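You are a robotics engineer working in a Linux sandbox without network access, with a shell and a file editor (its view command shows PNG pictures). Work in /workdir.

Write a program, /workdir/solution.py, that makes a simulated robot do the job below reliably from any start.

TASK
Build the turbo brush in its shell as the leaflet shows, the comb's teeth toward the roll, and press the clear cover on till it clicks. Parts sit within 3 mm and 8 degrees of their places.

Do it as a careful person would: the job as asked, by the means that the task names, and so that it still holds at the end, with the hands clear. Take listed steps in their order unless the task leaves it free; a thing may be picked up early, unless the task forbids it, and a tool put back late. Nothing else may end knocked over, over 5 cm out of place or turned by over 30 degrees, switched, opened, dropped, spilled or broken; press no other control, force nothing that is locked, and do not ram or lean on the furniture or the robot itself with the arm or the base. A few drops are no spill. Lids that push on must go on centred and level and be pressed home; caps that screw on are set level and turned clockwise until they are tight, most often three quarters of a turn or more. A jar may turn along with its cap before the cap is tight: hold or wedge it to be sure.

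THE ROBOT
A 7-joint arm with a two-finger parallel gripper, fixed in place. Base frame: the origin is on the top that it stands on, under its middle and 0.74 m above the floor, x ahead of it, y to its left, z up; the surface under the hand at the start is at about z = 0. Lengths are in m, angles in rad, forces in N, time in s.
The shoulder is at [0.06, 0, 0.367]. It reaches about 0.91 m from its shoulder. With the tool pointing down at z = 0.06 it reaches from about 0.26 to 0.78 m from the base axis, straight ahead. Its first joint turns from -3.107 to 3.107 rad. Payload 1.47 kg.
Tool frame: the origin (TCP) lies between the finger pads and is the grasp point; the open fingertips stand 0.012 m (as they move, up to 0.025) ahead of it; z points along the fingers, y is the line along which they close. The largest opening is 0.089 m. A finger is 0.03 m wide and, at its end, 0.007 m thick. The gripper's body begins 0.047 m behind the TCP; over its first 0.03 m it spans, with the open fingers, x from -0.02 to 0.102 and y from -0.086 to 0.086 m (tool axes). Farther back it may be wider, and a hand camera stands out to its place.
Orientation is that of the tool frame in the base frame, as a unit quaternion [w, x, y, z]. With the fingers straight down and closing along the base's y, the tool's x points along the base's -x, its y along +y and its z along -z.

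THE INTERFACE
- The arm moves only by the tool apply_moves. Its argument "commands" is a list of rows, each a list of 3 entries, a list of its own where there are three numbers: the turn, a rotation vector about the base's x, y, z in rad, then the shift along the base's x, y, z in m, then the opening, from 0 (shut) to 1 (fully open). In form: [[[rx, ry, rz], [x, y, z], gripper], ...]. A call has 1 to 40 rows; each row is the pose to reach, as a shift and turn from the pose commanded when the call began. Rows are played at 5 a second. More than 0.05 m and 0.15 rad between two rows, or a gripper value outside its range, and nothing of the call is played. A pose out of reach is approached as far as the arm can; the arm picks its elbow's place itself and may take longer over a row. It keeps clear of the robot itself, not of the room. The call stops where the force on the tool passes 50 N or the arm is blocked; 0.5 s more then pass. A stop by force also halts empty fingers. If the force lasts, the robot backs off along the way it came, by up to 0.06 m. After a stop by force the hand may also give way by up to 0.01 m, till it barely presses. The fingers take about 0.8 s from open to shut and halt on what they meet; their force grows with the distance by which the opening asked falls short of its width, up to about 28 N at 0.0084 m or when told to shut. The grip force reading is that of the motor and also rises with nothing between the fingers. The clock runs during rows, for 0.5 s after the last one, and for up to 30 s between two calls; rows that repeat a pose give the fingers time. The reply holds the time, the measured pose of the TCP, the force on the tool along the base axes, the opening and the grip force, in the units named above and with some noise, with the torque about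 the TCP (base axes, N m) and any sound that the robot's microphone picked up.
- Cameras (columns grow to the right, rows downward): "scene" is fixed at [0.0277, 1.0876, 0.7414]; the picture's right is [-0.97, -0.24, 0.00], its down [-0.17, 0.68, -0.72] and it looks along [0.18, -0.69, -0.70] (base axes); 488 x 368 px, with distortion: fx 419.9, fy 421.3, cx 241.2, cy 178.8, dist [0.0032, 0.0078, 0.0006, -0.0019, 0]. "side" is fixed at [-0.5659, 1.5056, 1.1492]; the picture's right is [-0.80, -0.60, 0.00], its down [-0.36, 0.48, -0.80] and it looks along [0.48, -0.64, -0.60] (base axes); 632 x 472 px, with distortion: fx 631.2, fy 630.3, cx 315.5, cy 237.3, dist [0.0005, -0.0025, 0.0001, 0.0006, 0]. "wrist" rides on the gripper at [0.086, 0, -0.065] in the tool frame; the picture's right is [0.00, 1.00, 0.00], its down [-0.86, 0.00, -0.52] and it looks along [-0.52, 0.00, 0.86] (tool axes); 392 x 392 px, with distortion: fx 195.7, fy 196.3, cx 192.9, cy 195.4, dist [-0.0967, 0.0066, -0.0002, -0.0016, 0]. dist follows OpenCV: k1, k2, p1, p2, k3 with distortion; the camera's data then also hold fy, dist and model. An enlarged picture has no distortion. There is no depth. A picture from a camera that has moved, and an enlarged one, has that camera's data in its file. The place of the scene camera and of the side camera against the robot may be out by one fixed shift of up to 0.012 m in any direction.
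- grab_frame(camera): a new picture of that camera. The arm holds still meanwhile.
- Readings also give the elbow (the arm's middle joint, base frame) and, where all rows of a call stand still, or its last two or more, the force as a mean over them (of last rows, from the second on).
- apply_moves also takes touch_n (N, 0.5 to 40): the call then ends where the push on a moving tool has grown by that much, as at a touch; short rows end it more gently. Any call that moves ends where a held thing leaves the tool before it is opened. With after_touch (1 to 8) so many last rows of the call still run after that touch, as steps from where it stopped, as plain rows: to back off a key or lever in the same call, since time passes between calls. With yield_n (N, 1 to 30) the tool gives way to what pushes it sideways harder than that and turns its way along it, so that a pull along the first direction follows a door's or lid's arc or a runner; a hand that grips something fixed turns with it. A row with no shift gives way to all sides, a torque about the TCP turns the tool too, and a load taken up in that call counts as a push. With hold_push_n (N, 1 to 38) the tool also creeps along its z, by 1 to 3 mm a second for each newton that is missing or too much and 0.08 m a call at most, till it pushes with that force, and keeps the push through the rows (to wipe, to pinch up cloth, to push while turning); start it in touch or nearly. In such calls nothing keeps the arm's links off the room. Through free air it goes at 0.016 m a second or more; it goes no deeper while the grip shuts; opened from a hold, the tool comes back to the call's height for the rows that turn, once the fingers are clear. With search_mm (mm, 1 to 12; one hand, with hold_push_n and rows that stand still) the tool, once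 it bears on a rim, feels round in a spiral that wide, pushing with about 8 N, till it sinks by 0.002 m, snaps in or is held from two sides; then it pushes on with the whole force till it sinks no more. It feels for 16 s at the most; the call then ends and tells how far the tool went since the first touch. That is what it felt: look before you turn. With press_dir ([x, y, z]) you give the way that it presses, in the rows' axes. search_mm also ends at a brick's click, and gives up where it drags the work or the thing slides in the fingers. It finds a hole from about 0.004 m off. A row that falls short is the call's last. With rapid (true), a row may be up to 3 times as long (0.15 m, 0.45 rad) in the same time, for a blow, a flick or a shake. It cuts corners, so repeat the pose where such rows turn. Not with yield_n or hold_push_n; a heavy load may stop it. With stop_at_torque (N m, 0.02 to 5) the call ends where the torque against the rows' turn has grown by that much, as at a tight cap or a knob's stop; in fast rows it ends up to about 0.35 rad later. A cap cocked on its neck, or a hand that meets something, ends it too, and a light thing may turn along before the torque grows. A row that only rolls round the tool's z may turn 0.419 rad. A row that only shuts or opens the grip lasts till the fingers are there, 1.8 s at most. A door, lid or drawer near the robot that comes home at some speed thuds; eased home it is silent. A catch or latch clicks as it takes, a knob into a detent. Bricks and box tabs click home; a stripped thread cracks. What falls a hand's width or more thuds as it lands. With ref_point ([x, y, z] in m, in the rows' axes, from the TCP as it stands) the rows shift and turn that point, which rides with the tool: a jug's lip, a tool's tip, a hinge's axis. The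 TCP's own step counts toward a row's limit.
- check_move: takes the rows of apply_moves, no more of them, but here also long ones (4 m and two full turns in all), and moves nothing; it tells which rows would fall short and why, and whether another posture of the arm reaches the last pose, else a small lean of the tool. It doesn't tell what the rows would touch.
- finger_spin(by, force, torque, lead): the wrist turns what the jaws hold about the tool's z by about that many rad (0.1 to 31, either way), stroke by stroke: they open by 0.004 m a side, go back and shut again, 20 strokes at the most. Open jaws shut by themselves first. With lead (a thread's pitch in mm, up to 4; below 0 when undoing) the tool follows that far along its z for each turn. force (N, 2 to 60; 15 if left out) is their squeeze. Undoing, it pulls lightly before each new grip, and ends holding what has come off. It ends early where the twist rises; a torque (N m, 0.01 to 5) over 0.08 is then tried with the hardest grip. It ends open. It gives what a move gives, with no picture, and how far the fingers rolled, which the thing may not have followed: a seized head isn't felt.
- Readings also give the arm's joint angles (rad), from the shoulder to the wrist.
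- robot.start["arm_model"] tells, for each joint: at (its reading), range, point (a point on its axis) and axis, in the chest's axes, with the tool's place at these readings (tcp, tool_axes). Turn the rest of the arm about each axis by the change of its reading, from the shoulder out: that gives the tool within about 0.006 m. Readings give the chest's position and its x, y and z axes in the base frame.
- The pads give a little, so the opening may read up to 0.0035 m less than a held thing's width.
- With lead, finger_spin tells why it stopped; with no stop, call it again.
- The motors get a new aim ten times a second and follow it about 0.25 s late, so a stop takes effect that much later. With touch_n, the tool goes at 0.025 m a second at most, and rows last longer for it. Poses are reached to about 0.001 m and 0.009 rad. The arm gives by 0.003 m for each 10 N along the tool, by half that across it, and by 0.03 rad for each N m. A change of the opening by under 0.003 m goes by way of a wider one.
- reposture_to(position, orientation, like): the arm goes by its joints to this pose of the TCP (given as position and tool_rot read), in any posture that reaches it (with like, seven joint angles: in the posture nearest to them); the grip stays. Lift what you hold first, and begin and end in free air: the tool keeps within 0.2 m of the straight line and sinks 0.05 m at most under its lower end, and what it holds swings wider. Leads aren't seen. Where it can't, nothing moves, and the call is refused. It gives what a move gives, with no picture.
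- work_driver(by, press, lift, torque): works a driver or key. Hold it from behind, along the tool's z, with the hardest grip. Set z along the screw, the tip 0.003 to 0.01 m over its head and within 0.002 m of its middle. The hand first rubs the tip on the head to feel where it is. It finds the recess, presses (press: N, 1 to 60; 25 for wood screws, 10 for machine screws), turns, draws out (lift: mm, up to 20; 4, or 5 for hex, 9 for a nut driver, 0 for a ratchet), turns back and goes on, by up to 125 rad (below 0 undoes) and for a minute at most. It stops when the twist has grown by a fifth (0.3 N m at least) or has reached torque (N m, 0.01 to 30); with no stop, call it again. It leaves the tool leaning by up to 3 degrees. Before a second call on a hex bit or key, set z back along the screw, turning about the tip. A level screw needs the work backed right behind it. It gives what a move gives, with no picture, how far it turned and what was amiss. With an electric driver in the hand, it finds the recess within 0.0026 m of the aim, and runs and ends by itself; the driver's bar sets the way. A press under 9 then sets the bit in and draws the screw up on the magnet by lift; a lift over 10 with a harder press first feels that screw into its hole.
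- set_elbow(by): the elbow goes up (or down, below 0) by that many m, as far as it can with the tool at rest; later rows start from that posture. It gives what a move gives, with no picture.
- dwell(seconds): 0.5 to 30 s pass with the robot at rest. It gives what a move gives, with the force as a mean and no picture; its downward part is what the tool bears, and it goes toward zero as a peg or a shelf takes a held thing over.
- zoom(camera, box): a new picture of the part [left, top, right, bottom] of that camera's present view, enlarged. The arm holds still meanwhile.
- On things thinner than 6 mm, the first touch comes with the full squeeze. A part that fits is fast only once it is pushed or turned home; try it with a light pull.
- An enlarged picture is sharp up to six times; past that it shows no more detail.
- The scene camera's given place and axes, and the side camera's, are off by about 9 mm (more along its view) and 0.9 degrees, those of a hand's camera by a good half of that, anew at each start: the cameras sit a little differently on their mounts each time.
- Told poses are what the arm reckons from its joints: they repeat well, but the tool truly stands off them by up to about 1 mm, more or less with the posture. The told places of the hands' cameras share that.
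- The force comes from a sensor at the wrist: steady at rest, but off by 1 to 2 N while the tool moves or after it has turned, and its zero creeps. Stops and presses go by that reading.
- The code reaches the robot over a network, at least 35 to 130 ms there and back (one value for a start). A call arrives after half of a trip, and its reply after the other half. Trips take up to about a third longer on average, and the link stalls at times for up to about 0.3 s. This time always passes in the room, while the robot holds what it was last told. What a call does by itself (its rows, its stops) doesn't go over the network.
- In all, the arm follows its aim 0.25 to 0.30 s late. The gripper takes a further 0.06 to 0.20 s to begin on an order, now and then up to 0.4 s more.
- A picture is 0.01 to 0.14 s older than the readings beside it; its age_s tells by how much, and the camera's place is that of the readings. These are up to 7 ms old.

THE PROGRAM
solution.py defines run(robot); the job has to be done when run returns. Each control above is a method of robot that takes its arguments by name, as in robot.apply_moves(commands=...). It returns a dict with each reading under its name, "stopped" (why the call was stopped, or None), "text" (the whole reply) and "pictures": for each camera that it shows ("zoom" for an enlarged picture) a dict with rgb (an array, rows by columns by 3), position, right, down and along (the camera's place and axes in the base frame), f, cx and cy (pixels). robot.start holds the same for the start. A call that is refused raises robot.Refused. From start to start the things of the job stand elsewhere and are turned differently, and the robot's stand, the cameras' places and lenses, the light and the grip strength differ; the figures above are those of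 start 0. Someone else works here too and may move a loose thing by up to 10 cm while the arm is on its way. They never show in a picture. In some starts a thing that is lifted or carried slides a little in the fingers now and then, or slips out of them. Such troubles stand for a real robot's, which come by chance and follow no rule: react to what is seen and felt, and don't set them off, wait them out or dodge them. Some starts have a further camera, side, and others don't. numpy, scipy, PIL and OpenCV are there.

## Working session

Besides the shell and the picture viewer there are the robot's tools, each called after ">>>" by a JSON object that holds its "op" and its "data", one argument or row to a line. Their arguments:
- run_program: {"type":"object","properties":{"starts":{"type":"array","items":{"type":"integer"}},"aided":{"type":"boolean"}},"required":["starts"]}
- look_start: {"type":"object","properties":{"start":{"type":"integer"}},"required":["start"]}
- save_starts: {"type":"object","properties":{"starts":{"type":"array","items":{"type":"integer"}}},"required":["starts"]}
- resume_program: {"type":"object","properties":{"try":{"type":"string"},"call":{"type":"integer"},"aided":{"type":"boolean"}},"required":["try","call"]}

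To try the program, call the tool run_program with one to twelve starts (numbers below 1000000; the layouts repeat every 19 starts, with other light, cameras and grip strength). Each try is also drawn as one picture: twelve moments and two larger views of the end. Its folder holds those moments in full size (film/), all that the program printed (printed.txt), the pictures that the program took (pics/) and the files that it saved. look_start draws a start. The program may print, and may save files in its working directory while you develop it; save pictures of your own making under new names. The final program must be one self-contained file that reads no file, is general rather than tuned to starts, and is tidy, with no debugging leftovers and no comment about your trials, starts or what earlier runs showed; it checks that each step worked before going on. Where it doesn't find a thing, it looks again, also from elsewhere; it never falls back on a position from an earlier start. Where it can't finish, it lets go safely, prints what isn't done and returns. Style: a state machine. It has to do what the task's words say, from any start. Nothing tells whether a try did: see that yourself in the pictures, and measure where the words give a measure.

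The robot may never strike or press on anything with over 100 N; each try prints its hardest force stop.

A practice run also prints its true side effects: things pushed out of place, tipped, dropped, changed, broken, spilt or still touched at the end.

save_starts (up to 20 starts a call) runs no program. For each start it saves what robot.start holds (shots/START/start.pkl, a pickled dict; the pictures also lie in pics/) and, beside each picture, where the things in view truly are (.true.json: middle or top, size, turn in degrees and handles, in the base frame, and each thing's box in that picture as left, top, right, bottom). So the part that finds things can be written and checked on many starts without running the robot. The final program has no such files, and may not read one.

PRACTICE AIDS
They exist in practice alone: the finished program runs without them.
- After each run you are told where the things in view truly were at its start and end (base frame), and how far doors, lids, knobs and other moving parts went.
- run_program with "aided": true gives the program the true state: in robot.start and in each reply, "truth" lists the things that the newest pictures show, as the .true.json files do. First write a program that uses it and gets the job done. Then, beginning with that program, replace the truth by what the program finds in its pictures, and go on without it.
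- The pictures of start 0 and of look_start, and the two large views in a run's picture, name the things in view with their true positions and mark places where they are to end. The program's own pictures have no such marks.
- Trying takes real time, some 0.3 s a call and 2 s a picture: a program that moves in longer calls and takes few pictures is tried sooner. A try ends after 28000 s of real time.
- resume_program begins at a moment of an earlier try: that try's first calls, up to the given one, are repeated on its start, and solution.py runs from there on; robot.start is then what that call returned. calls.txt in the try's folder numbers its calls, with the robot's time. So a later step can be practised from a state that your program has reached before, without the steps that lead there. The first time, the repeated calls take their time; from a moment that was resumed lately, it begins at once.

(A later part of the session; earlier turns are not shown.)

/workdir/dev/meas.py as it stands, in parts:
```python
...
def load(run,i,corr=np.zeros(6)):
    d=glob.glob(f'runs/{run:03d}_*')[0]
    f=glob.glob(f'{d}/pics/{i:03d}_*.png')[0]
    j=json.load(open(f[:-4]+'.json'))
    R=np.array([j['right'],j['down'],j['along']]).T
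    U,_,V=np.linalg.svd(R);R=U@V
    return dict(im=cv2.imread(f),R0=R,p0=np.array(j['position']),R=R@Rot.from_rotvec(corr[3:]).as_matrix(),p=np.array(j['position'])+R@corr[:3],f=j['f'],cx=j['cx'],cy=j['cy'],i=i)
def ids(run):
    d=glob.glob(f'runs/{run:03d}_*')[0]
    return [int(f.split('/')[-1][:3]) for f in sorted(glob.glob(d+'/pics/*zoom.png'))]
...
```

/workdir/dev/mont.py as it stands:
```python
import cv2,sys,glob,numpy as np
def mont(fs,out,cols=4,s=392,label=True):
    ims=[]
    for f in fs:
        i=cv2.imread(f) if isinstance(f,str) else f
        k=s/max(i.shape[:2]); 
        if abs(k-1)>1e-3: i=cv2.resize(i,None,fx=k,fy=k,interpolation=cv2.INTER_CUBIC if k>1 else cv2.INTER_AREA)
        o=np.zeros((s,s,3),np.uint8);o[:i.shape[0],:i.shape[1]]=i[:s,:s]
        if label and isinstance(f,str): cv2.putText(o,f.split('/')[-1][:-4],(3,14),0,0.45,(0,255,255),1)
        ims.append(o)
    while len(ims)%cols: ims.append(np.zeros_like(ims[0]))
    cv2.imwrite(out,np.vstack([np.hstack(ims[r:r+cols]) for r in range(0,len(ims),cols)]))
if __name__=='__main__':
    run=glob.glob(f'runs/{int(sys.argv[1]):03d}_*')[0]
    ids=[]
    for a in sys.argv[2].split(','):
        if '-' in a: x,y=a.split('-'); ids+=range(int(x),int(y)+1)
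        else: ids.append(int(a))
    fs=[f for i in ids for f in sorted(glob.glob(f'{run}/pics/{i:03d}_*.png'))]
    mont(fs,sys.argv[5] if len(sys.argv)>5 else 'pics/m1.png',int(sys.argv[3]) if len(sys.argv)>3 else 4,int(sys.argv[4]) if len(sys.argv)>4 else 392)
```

```bash
cd /workdir; grep -v '^go\|^jump' runs/014_start10/printed.txt | cut -c1-260 | sed 's/stopped in row \([0-9]*\): the force on the tool changed.*got/TOUCH row \1/'
```

```text
['red comb', 'bearing block1', 'bearing block2', 'small brush roll', 'green turbine', 'orange gear', 'hose neck', 'clear turbo brush cover', 'turbo brush shell', 'turbo brush leaflet', 'comb board', 'axle board']
at [  34.8 -182.5   40.7] F [3.6, -0.9, 0.1] gap 0.0299 0.1 None []
shut [  35.  -182.5   40.6] F [3.6, -0.9, 0.1] gap 0.0082 27.5 None []
held [  35.  -182.5   40.6] F [3.5, -0.8, 0.2] gap 0.0082 28.2 None []
lift [  35.3 -182.   140.6] F [3.6, -0.8, -0.2] gap 0.0082 27.4 None []
   TRUE bearing block [  36.  -181.5  113. ] 92 1 [0.1, 0.125]
   TRUE bearing block [144.1 -74.6  22. ] 87 0 [0.009, 0.034]
   TRUE bearing block [ 67.7 -46.5  50. ] 0 2 [0.037, 0.063]
   TRUE bearing block [144.1 -74.6  22. ] 87 0 [0.009, 0.034]
over [ 67. -46.  78.] F [3.6, -0.8, 0.0] gap 0.0082 27.6 None []
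touch [ 66.8 -45.7  53.8] F [-0.3, 0.0, 0.6] gap 0.0082 27.5 TOUCH row 14 []
   want [ 67.5 -45.8  52.9]
   TRUE bearing block [ 67.7 -46.5  26. ] 0 2 [0.013, 0.038]
   TRUE bearing block [144.1 -74.6  22. ] 87 0 [0.009, 0.034]
press [ 66.8 -45.5  53.6] F [-2.6, -1.0, 9.1] gap 0.0082 28.2 None []
   TRUE bearing block [ 67.  -45.7  25. ] 0 2 [0.013, 0.038]
   TRUE bearing block [144.1 -74.6  22. ] 87 0 [0.009, 0.034]
back [ 66.8 -45.5  53.7] F [-0.2, -0.1, 0.8] gap 0.0082 27.8 None []
open [ 66.8 -45.6  53.7] F [0.1, 0.0, 0.3] gap 0.0163 0.1 None []
up [ 68.  -46.  153.2] F [0.0, 0.4, 0.0] gap 0.0163 0.1 None []
   TRUE bearing block [ 67.7 -46.5  26. ] 0 0 [0.013, 0.038]
   TRUE bearing block [144.1 -74.6  22. ] 87 0 [0.009, 0.034]
at [143.7 -74.5  49.3] F [-0.2, 0.0, 0.0] gap 0.0303 0.2 None []
shut [143.7 -74.5  49.2] F [-0.1, 0.2, 0.0] gap 0.0082 27.7 None []
held [143.7 -74.5  49.2] F [-0.2, 0.1, 0.0] gap 0.0082 27.9 None []
lift [143.9 -74.  149.8] F [-0.3, 0.2, -0.1] gap 0.0082 28.3 None []
   TRUE bearing block [ 67.7 -46.5  26. ] 0 0 [0.013, 0.038]
   TRUE bearing block [143.4 -73.9 122. ] 87 1 [0.109, 0.135]
   TRUE bearing block [ 67.7 -46.5  26. ] 0 0 [0.013, 0.038]
   TRUE bearing block [-67.4 -45.9  51. ] 0 2 [0.038, 0.063]
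over [-66.9 -45.8  78.1] F [0.2, 0.1, -0.1] gap 0.0082 28.0 None []
touch [-67.1 -45.8  53.3] F [0.0, 0.0, 0.3] gap 0.0082 28.0 TOUCH row 14 []
   want [-67.5 -45.8  52.9]
   TRUE bearing block [ 67.7 -46.5  26. ] 0 0 [0.013, 0.038]
   TRUE bearing block [-67.4 -45.9  26. ] 0 1 [0.013, 0.038]
press [-67.6 -45.7  53.1] F [-2.2, -0.5, 6.8] gap 0.0082 28.0 None []
   TRUE bearing block [ 67.7 -46.5  26. ] 0 0 [0.013, 0.038]
   TRUE bearing block [-68.1 -45.2  25. ] 0 1 [0.013, 0.038]
back [-67.6 -45.8  53.2] F [-0.2, 0.4, 0.6] gap 0.0082 28.0 None []
open [-67.6 -45.8  53.2] F [0.0, 0.1, 0.0] gap 0.0163 0.0 None []
up [-66.7 -45.7 152.9] F [-0.1, -0.1, -0.1] gap 0.0163 0.0 None []
   TRUE bearing block [ 67.7 -46.5  26. ] 0 0 [0.013, 0.038]
   TRUE bearing block [-68.1 -45.2  26. ] 0 0 [0.013, 0.038]
at [197.8 -24.7  55.8] F [4.1, -0.8, 0.2] gap 0.0303 0.0 None []
shut [197.8 -24.8  55.8] F [4.1, -0.9, 0.1] gap 0.0027 25.0 None []
held [197.7 -24.7  55.8] F [4.3, -1.0, 0.4] gap 0.0027 25.0 None []
lift [197.5 -24.8 155.8] F [4.1, -0.8, 0.0] gap 0.0027 25.4 None []
   TRUE red comb [197.1 -23.  124. ] 21 0 [0.109, 0.139]
   TRUE comb board [208.4 -51.2  11. ] 21 0 [0.0, 0.022]
   TRUE red comb [  1.2 -67.7  53. ] 0 0 [0.038, 0.068]
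   TRUE comb board [208.4 -51.2  11. ] 21 0 [0.0, 0.022]
over [  0.8 -69.9  84.5] F [5.0, -1.0, 0.3] gap 0.0027 24.5 None []
touch [ -0.1 -69.7  60. ] F [0.2, -0.3, 0.4] gap 0.0027 24.5 TOUCH row 14 []
   want [  0.  -69.5  59.6]
   TRUE red comb [ -0.2 -67.7  28. ] 0 0 [0.013, 0.043]
   TRUE comb board [208.4 -51.2  11. ] 21 0 [0.0, 0.022]
press [ -0.4 -69.4  60. ] F [-1.8, -1.2, 7.7] gap 0.0027 25.0 None []
   TRUE red comb [ -0.2 -67.7  28. ] 0 0 [0.013, 0.043]
   TRUE comb board [208.4 -51.2  11. ] 21 0 [0.0, 0.022]
back [  0.9 -69.4  59.9] F [-0.2, -0.1, 0.6] gap 0.0027 24.7 None []
open [  0.9 -69.4  59.9] F [0.2, -0.1, 0.0] gap 0.0119 0.1 None []
up [  0.6 -69.2 159.7] F [0.0, 0.0, -0.4] gap 0.0119 0.1 None []
   TRUE red comb [  1.2 -67.7  28. ] 0 0 [0.013, 0.043]
   TRUE comb board [208.4 -51.2  11. ] 21 0 [0.0, 0.022]
at [-216.4 -109.4   55.1] F [-0.3, -0.2, 0.0] gap 0.05 0.1 None []
shut [-216.8 -109.9   55.7] F [-2.2, 1.3, 0.5] gap 0.032 27.7 None []
held [-216.8 -109.9   55.7] F [-2.2, 1.4, 0.6] gap 0.032 28.0 None []
lift [-217.1 -109.4  155.4] F [-0.1, 0.2, -0.4] gap 0.032 27.7 None []
   TRUE small brush roll [-217.9 -109.   134. ] 6 11 [0.114, 0.153]
   TRUE small brush roll [ -0.9 -45.8  52. ] 0 12 [0.033, 0.071]
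over [ -0.2 -46.4  73.6] F [-0.1, 0.0, -0.4] gap 0.032 27.9 None []
touch [ -0.7 -45.3  65.8] F [0.1, 0.1, -0.7] gap 0.032 28.1 TOUCH row 7 []
   want [  0.  -45.8  48.9]
   TRUE small brush roll [ -1.6 -45.1  44. ] 0 12 [0.025, 0.063]
press [  0.  -46.2  63.5] F [0.2, -0.2, -0.7] gap 0.032 28.1 None []
   TRUE small brush roll [ -0.9 -45.8  42. ] 0 12 [0.022, 0.061]
back [ -0.3 -46.   66.4] F [-0.2, 0.0, -0.5] gap 0.032 28.1 None []
open [ -0.5 -46.   67.1] F [0.1, 0.3, 2.3] gap 0.036 0.1 None []
up [ -0.  -46.3 165.9] F [-0.3, 0.1, -0.1] gap 0.036 0.0 None []
   TRUE small brush roll [ -0.9 -45.8  34. ] 0 12 [0.009, 0.059]
at [-280.5   54.1   69.3] F [-5.6, 1.2, -0.1] gap 0.0299 0.0 None []
shut [-280.4   54.    69.3] F [-5.9, 1.0, -0.2] gap 0.0082 27.7 None []
held [-280.4   54.    69.3] F [-6.1, 0.9, -0.3] gap 0.0082 28.4 None []
lift [-280.6   54.5  169.7] F [-5.5, 1.3, -0.7] gap 0.0082 28.2 None []
   TRUE orange gear [-280.3   54.9  134. ] 6 14 [0.113, 0.155]
   TRUE orange gear [-57.5 -16.2  59. ] 0 14 [0.039, 0.08]
over [-57.8 -16.6  94.2] F [-4.8, 1.2, -0.5] gap 0.0082 27.9 None []
touch [-57.9 -16.4  79.2] F [0.6, -0.3, 0.2] gap 0.0082 27.5 TOUCH row 10 []
   want [-57.5 -16.   69.9]
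   TRUE orange gear [-57.5 -16.2  44. ] 0 14 [0.023, 0.064]
press [-58.1 -16.3  79. ] F [-2.3, -1.1, 6.9] gap 0.0082 27.6 None []
   TRUE orange gear [-58.9 -16.2  44. ] 0 14 [0.023, 0.064]
back [-57.5 -16.8  79.2] F [0.5, -0.5, 0.3] gap 0.0082 28.0 None []
open [-57.5 -16.8  79.1] F [0.0, -0.3, 0.0] gap 0.016 0.1 None []
up [-57.6 -16.7 178.8] F [0.1, -0.2, 0.1] gap 0.016 0.0 None []
   TRUE orange gear [-56.1 -16.2  41. ] 0 23 [0.017, 0.066]
at [-211.4  -28.4   51.3] F [4.8, -1.0, 0.3] gap 0.0595 0.1 None []
shut [-211.2  -28.4   51.3] F [4.8, -1.1, 0.3] gap 0.0428 27.8 None []
held [-211.2  -28.4   51.3] F [4.6, -1.0, 0.5] gap 0.0428 27.3 None []
lift [-210.6  -29.1  151.7] F [5.0, -1.4, -0.2] gap 0.0428 27.8 None []
   TRUE green turbine [-227.2  -30.5  134. ] 6 15 [0.108, 0.16]
   TRUE green turbine [-10.9  10.7  60. ] 0 15 [0.033, 0.087]
over [ 5.  10.3 77.4] F [5.8, 0.0, -0.4] gap 0.0428 28.0 None []
touch [ 4.8 10.7 60.6] F [0.0, 0.4, 0.6] gap 0.0428 27.3 TOUCH row 11 []
   want [ 5.5 11.2 52.8]
   TRUE green turbine [-11.6  11.4  43. ] 0 15 [0.016, 0.07]
press [ 4.5 10.7 60.4] F [-2.6, -0.3, 7.5] gap 0.0428 27.3 None []
   TRUE green turbine [-11.6  11.4  43. ] 0 15 [0.016, 0.07]
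back [ 4.6 10.7 60.6] F [-0.2, 0.2, 0.8] gap 0.0428 27.3 None []
open [ 4.6 10.7 60.5] F [-0.1, 0.0, 0.1] gap 0.0483 0.1 None []
up [  5.7  10.5 160.4] F [0.1, -0.1, -0.2] gap 0.0483 0.1 None []
   TRUE green turbine [-15.1  10.7  40. ] 0 16 [0.008, 0.071]
at [-115.8  101.1   38.5] F [-3.2, 0.8, -0.1] gap 0.0605 0.0 None []
shut [-115.   101.3   38.7] F [-2.6, 0.6, -0.1] gap 0.0347 27.7 None []
held [-115.   101.3   38.7] F [-2.6, 0.5, 0.0] gap 0.0347 27.9 None []
lift [-115.2  101.8  138.3] F [-2.8, 0.7, -0.5] gap 0.0347 28.3 None []
   TRUE hose neck [-114.9  103.2  119. ] -32 150 [0.089, 0.148]
   TRUE hose neck [-0.3 73.7 60. ] -2 150 [0.031, 0.09]
over [-0.5 73.  80.1] F [-5.1, 1.3, -0.8] gap 0.0347 27.6 None []
touch [-0.5 73.5 55.9] F [-0.2, 0.0, 0.2] gap 0.0347 27.5 TOUCH row 15 []
   want [-0.  73.  55.4]
   TRUE hose neck [-0.3 75.1 36. ] -2 150 [0.007, 0.066]
press [-0.8 73.9 55.6] F [-2.5, -1.1, 7.0] gap 0.0347 28.1 None []
   TRUE hose neck [-0.3 75.1 36. ] -1 150 [0.007, 0.065]
back [-0.5 73.  55.8] F [0.3, 0.1, 0.2] gap 0.0347 28.0 None []
open [-0.5 73.  55.8] F [0.0, 0.2, 0.0] gap 0.0449 0.1 None []
up [ -0.3  73.5 156.1] F [0.1, 0.1, -0.1] gap 0.0449 0.1 None []
   TRUE hose neck [-1.  74.4 35. ] 0 152 [0.007, 0.062]
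at [247.5 114.   71.7] F [0.4, 0.2, -0.1] gap 0.0394 0.1 None []
shut [247.5 114.   71.7] F [0.7, -0.2, -0.1] gap 0.0139 28.0 None []
held [247.5 114.   71.7] F [0.7, -0.5, -0.2] gap 0.0139 28.3 None []
lift [247.9 114.4 171.4] F [0.4, -0.1, -1.0] gap 0.0139 28.2 None []
   TRUE clear turbo brush cover [248.5 119.2 129. ] -5 0 [0.1, 0.158]
   TRUE clear turbo brush cover [ -0.2 -14.   75. ] 0 0 [0.046, 0.105]
over [-1.000e-01 -1.880e+01  1.183e+02] F [-0.1, -0.1, -0.7] gap 0.0139 28.0 None []
touch [ -0.1 -18.5  93.1] F [0.0, 0.4, -3.5] gap 0.0139 28.1 TOUCH row 15 ['heard: snap']
   want [ -0.  -18.5  93.1]
   TRUE clear turbo brush cover [ -0.2 -14.   50. ] 0 0 [0.021, 0.08]
press [ -0.2 -18.3  92.8] F [-1.7, -0.7, 2.3] gap 0.0139 27.9 None []
   TRUE clear turbo brush cover [ -0.9 -13.3  50. ] 0 0 [0.021, 0.079]
press [ -0.2 -18.3  92.8] F [-3.7, -1.2, 7.8] gap 0.0139 28.2 None []
press [ -0.2 -18.3  92.8] F [-6.0, -1.6, 13.4] gap 0.0139 27.7 None []
press [ -0.2 -18.3  92.8] F [-8.1, -2.4, 18.7] gap 0.0139 27.8 None []
press [ -0.3 -18.2  92.8] F [-10.2, -2.8, 24.2] gap 0.0139 28.3 None []
press [ -0.3 -18.2  92.8] F [-12.6, -3.6, 29.2] gap 0.0139 28.4 None []
press [ -0.4 -18.2  92.8] F [-13.9, -4.1, 34.6] gap 0.0139 28.1 None []
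back [ -0.3 -18.2  92.8] F [-9.1, -3.3, 26.0] gap 0.0139 28.0 None []
open [ -0.1 -18.4  92.7] F [0.0, 0.1, -0.1] gap 0.0303 0.1 None []
up [ -0.2 -18.8 182.5] F [0.0, 0.2, -0.6] gap 0.0303 0.2 None []
   TRUE clear turbo brush cover [ -0.2 -14.   50. ] 0 0 [0.021, 0.079]
```

View /workdir/runs/014_start10/film.png

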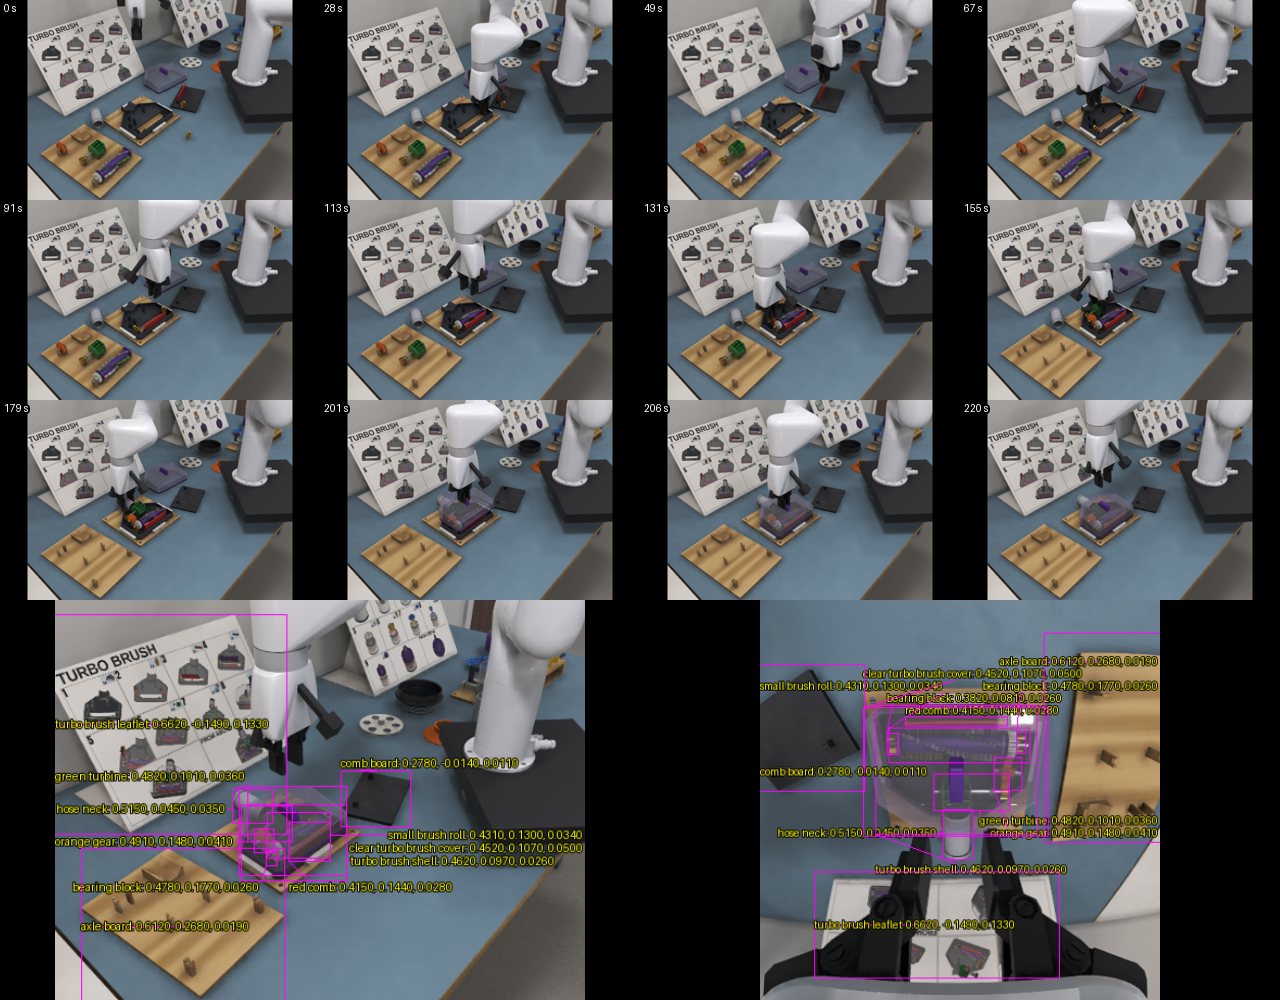

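```bash
cd /workdir; ls runs/014_start10/pics/*zoom.png | sed 's/.*\///' | tr '\n' ' '; python3 - <<'EOF'
import sys,glob; sys.path.insert(0,'dev')
from mont import mont
f=sorted(glob.glob('runs/014_start10/pics/*zoom.png'))
mont(f[12:28],'pics/m1.png',4,392)
EOF
```

```text
005_zoom.png 011_zoom.png 016_zoom.png 025_zoom.png 031_zoom.png 037_zoom.png 042_zoom.png 051_zoom.png 056_zoom.png 062_zoom.png 066_zoom.png 075_zoom.png 080_zoom.png 086_zoom.png 090_zoom.png 099_zoom.png 104_zoom.png 110_zoom.png 114_zoom.png 123_zoom.png 128_zoom.png 134_zoom.png 138_zoom.png 147_zoom.png 152_zoom.png 158_zoom.png 162_zoom.png 171_zoom.png 176_zoom.png 182_zoom.png 186_zoom.png 202_zoom.png 
```

View /workdir/pics/m1.png

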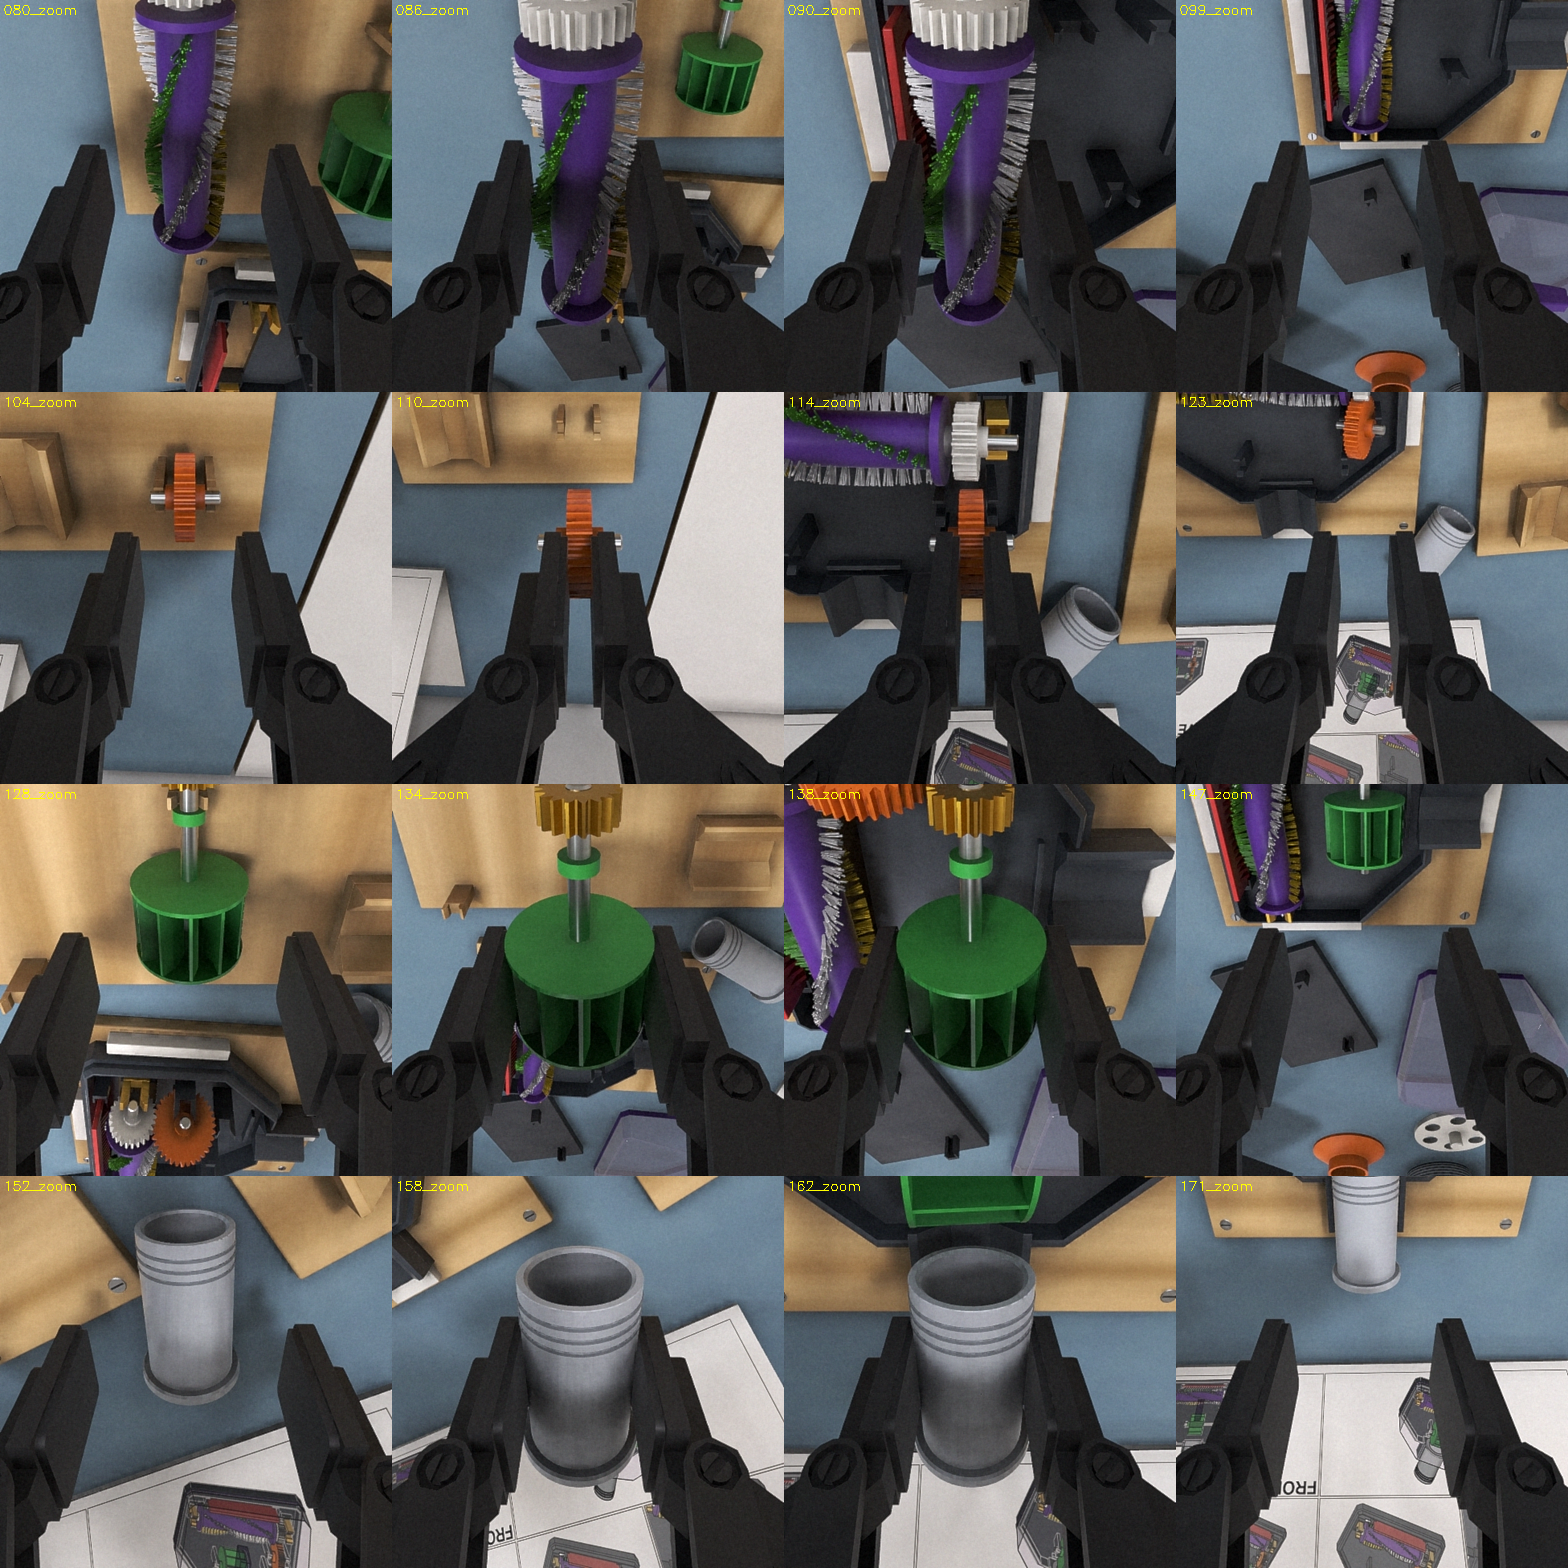

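```bash
cd /workdir; python3 - <<'EOF'
import sys,glob,cv2,numpy as np
ims=[cv2.imread(f'shots/{i}/pics/000_scene.png') for i in range(19)]
ims=[cv2.resize(i,(440,332),interpolation=cv2.INTER_AREA) for i in ims]
for k,i in enumerate(ims): cv2.putText(i,str(k),(4,20),0,0.7,(0,255,255),2)
ims.append(np.zeros_like(ims[0]))
cv2.imwrite('pics/m1.png',np.vstack([np.hstack(ims[r:r+4]) for r in range(0,20,4)]))
EOF
```

```text
(no output)
```

View /workdir/pics/m1.png

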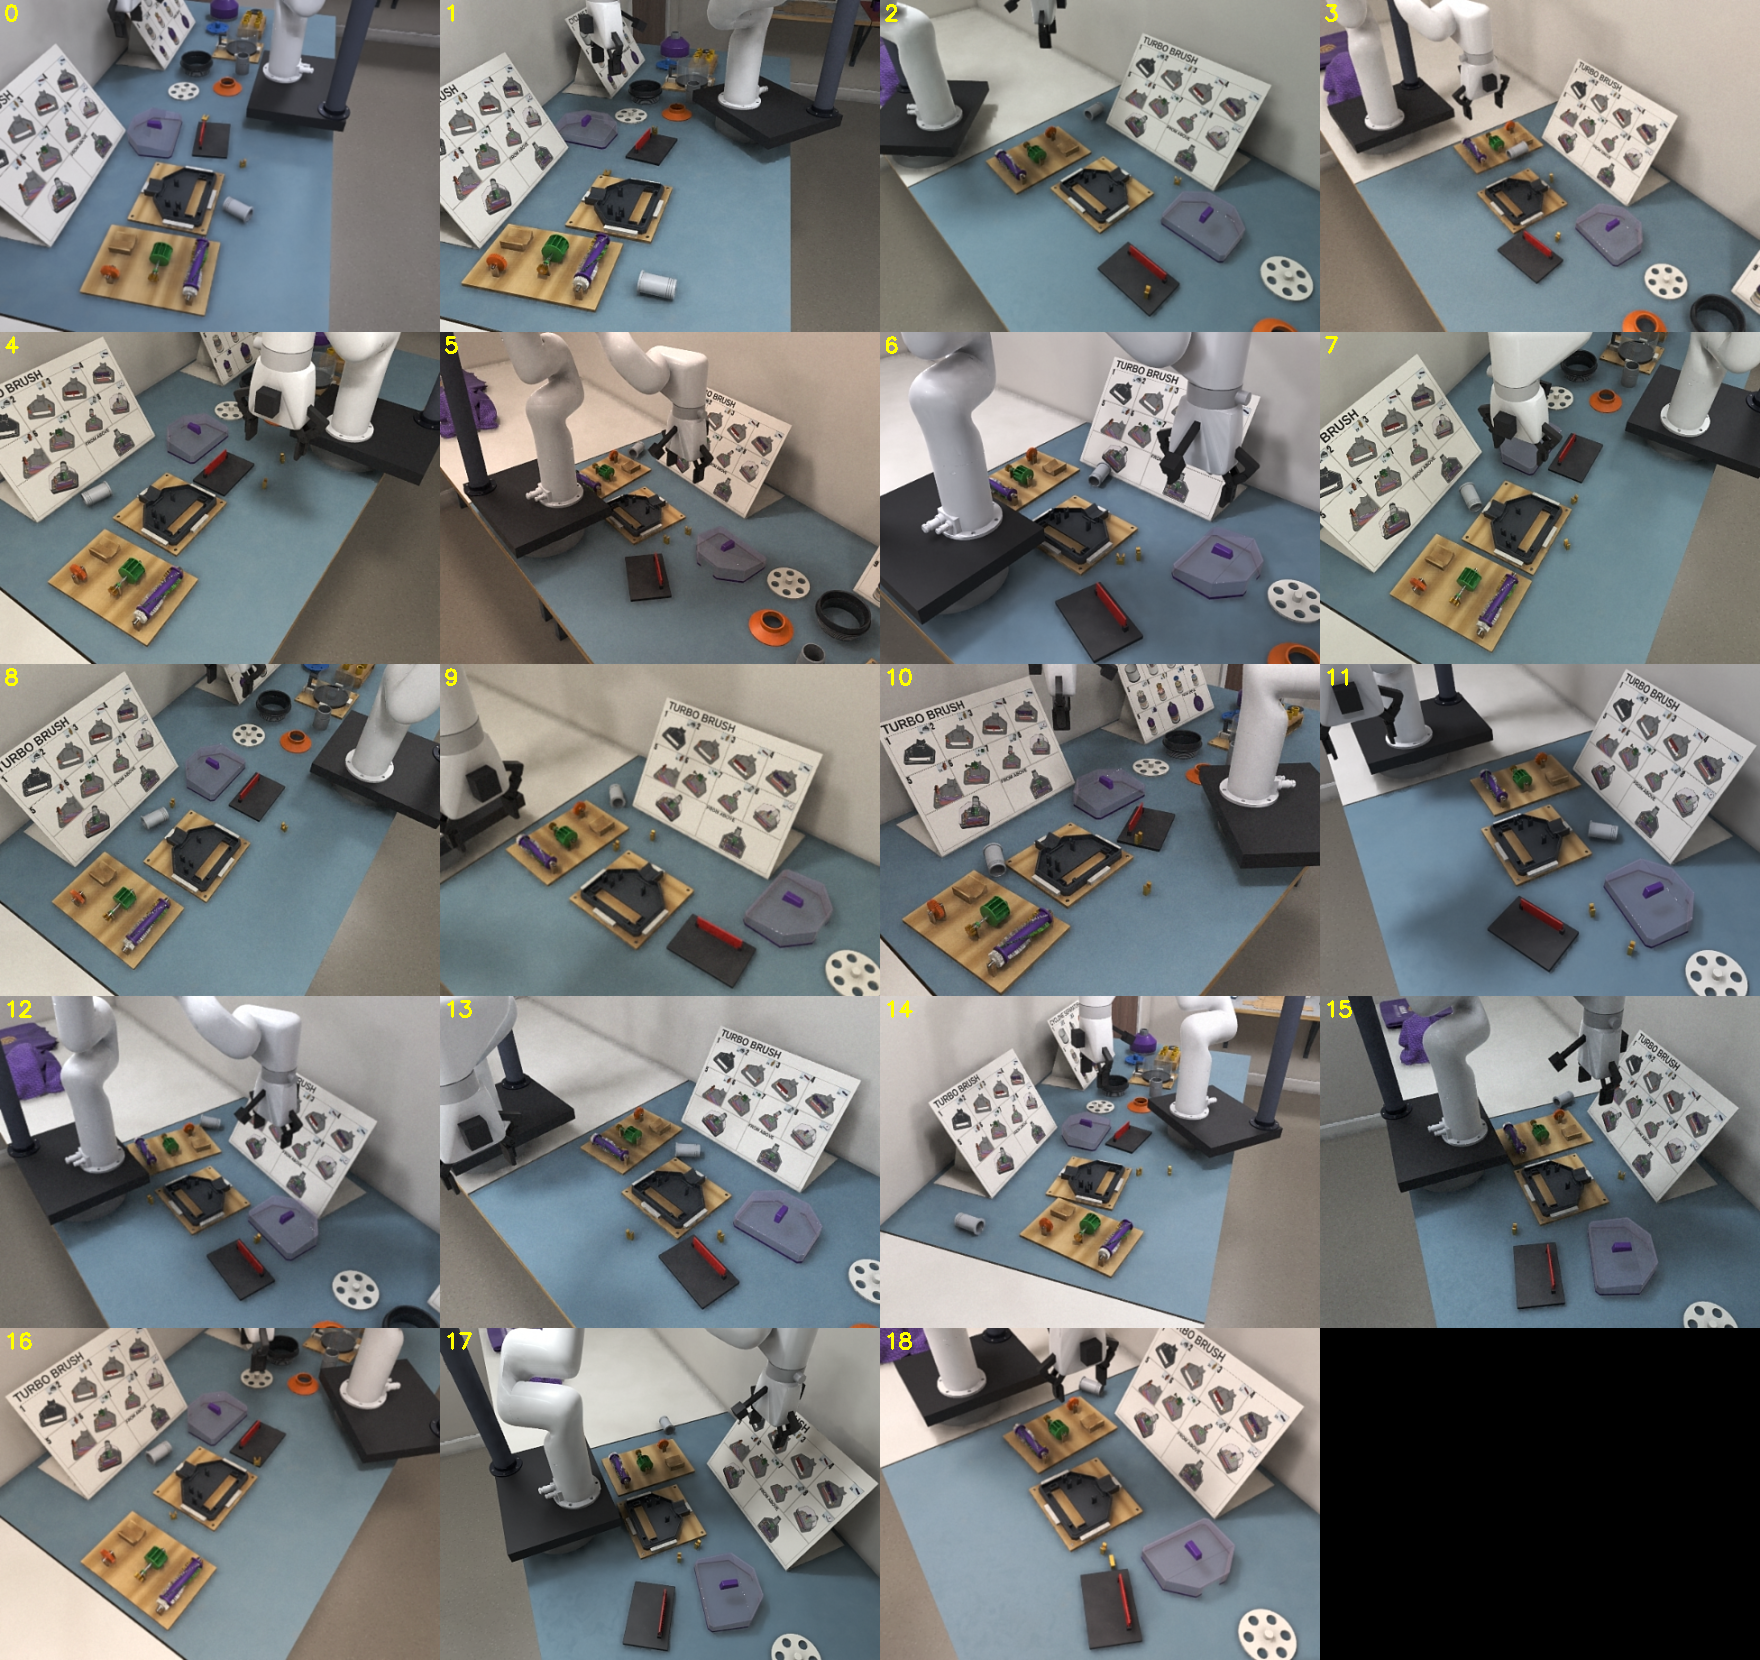

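```bash
cd /workdir; python3 - <<'EOF'
import sys; sys.path.insert(0,'dev')
from meas import *
from mont import mont
I=ids(6); print(I)
ims=[]
for i in I:
    c=load(6,i)
    if c['f']<800: 
        ims.append((255*(c['im']/255.)**0.55).astype(np.uint8))
print(len(ims)); mont(ims,'pics/m1.png',3,620)
print(np.load('dev/c6.npy'))
EOF
```

```text
[2, 3, 4, 5, 6, 7, 8, 9, 10, 11, 14, 15, 16, 17, 18, 19, 20, 21, 22, 23, 25, 26, 27, 28, 29, 30, 32, 33, 34, 35, 37, 38, 39, 40, 41, 42, 43, 44, 45, 46, 49, 50, 51, 52, 53, 54, 55, 56, 57, 58]
5
[-2.16885312e-03 -1.71115411e-03 -1.36334999e-03 -5.10926035e-04
 -1.19876175e-04 -4.83981620e-03  5.04143213e-01  1.08069683e-01
  3.03700036e-04 -1.23133805e-03  6.48954617e-04  5.55820564e-03]
```

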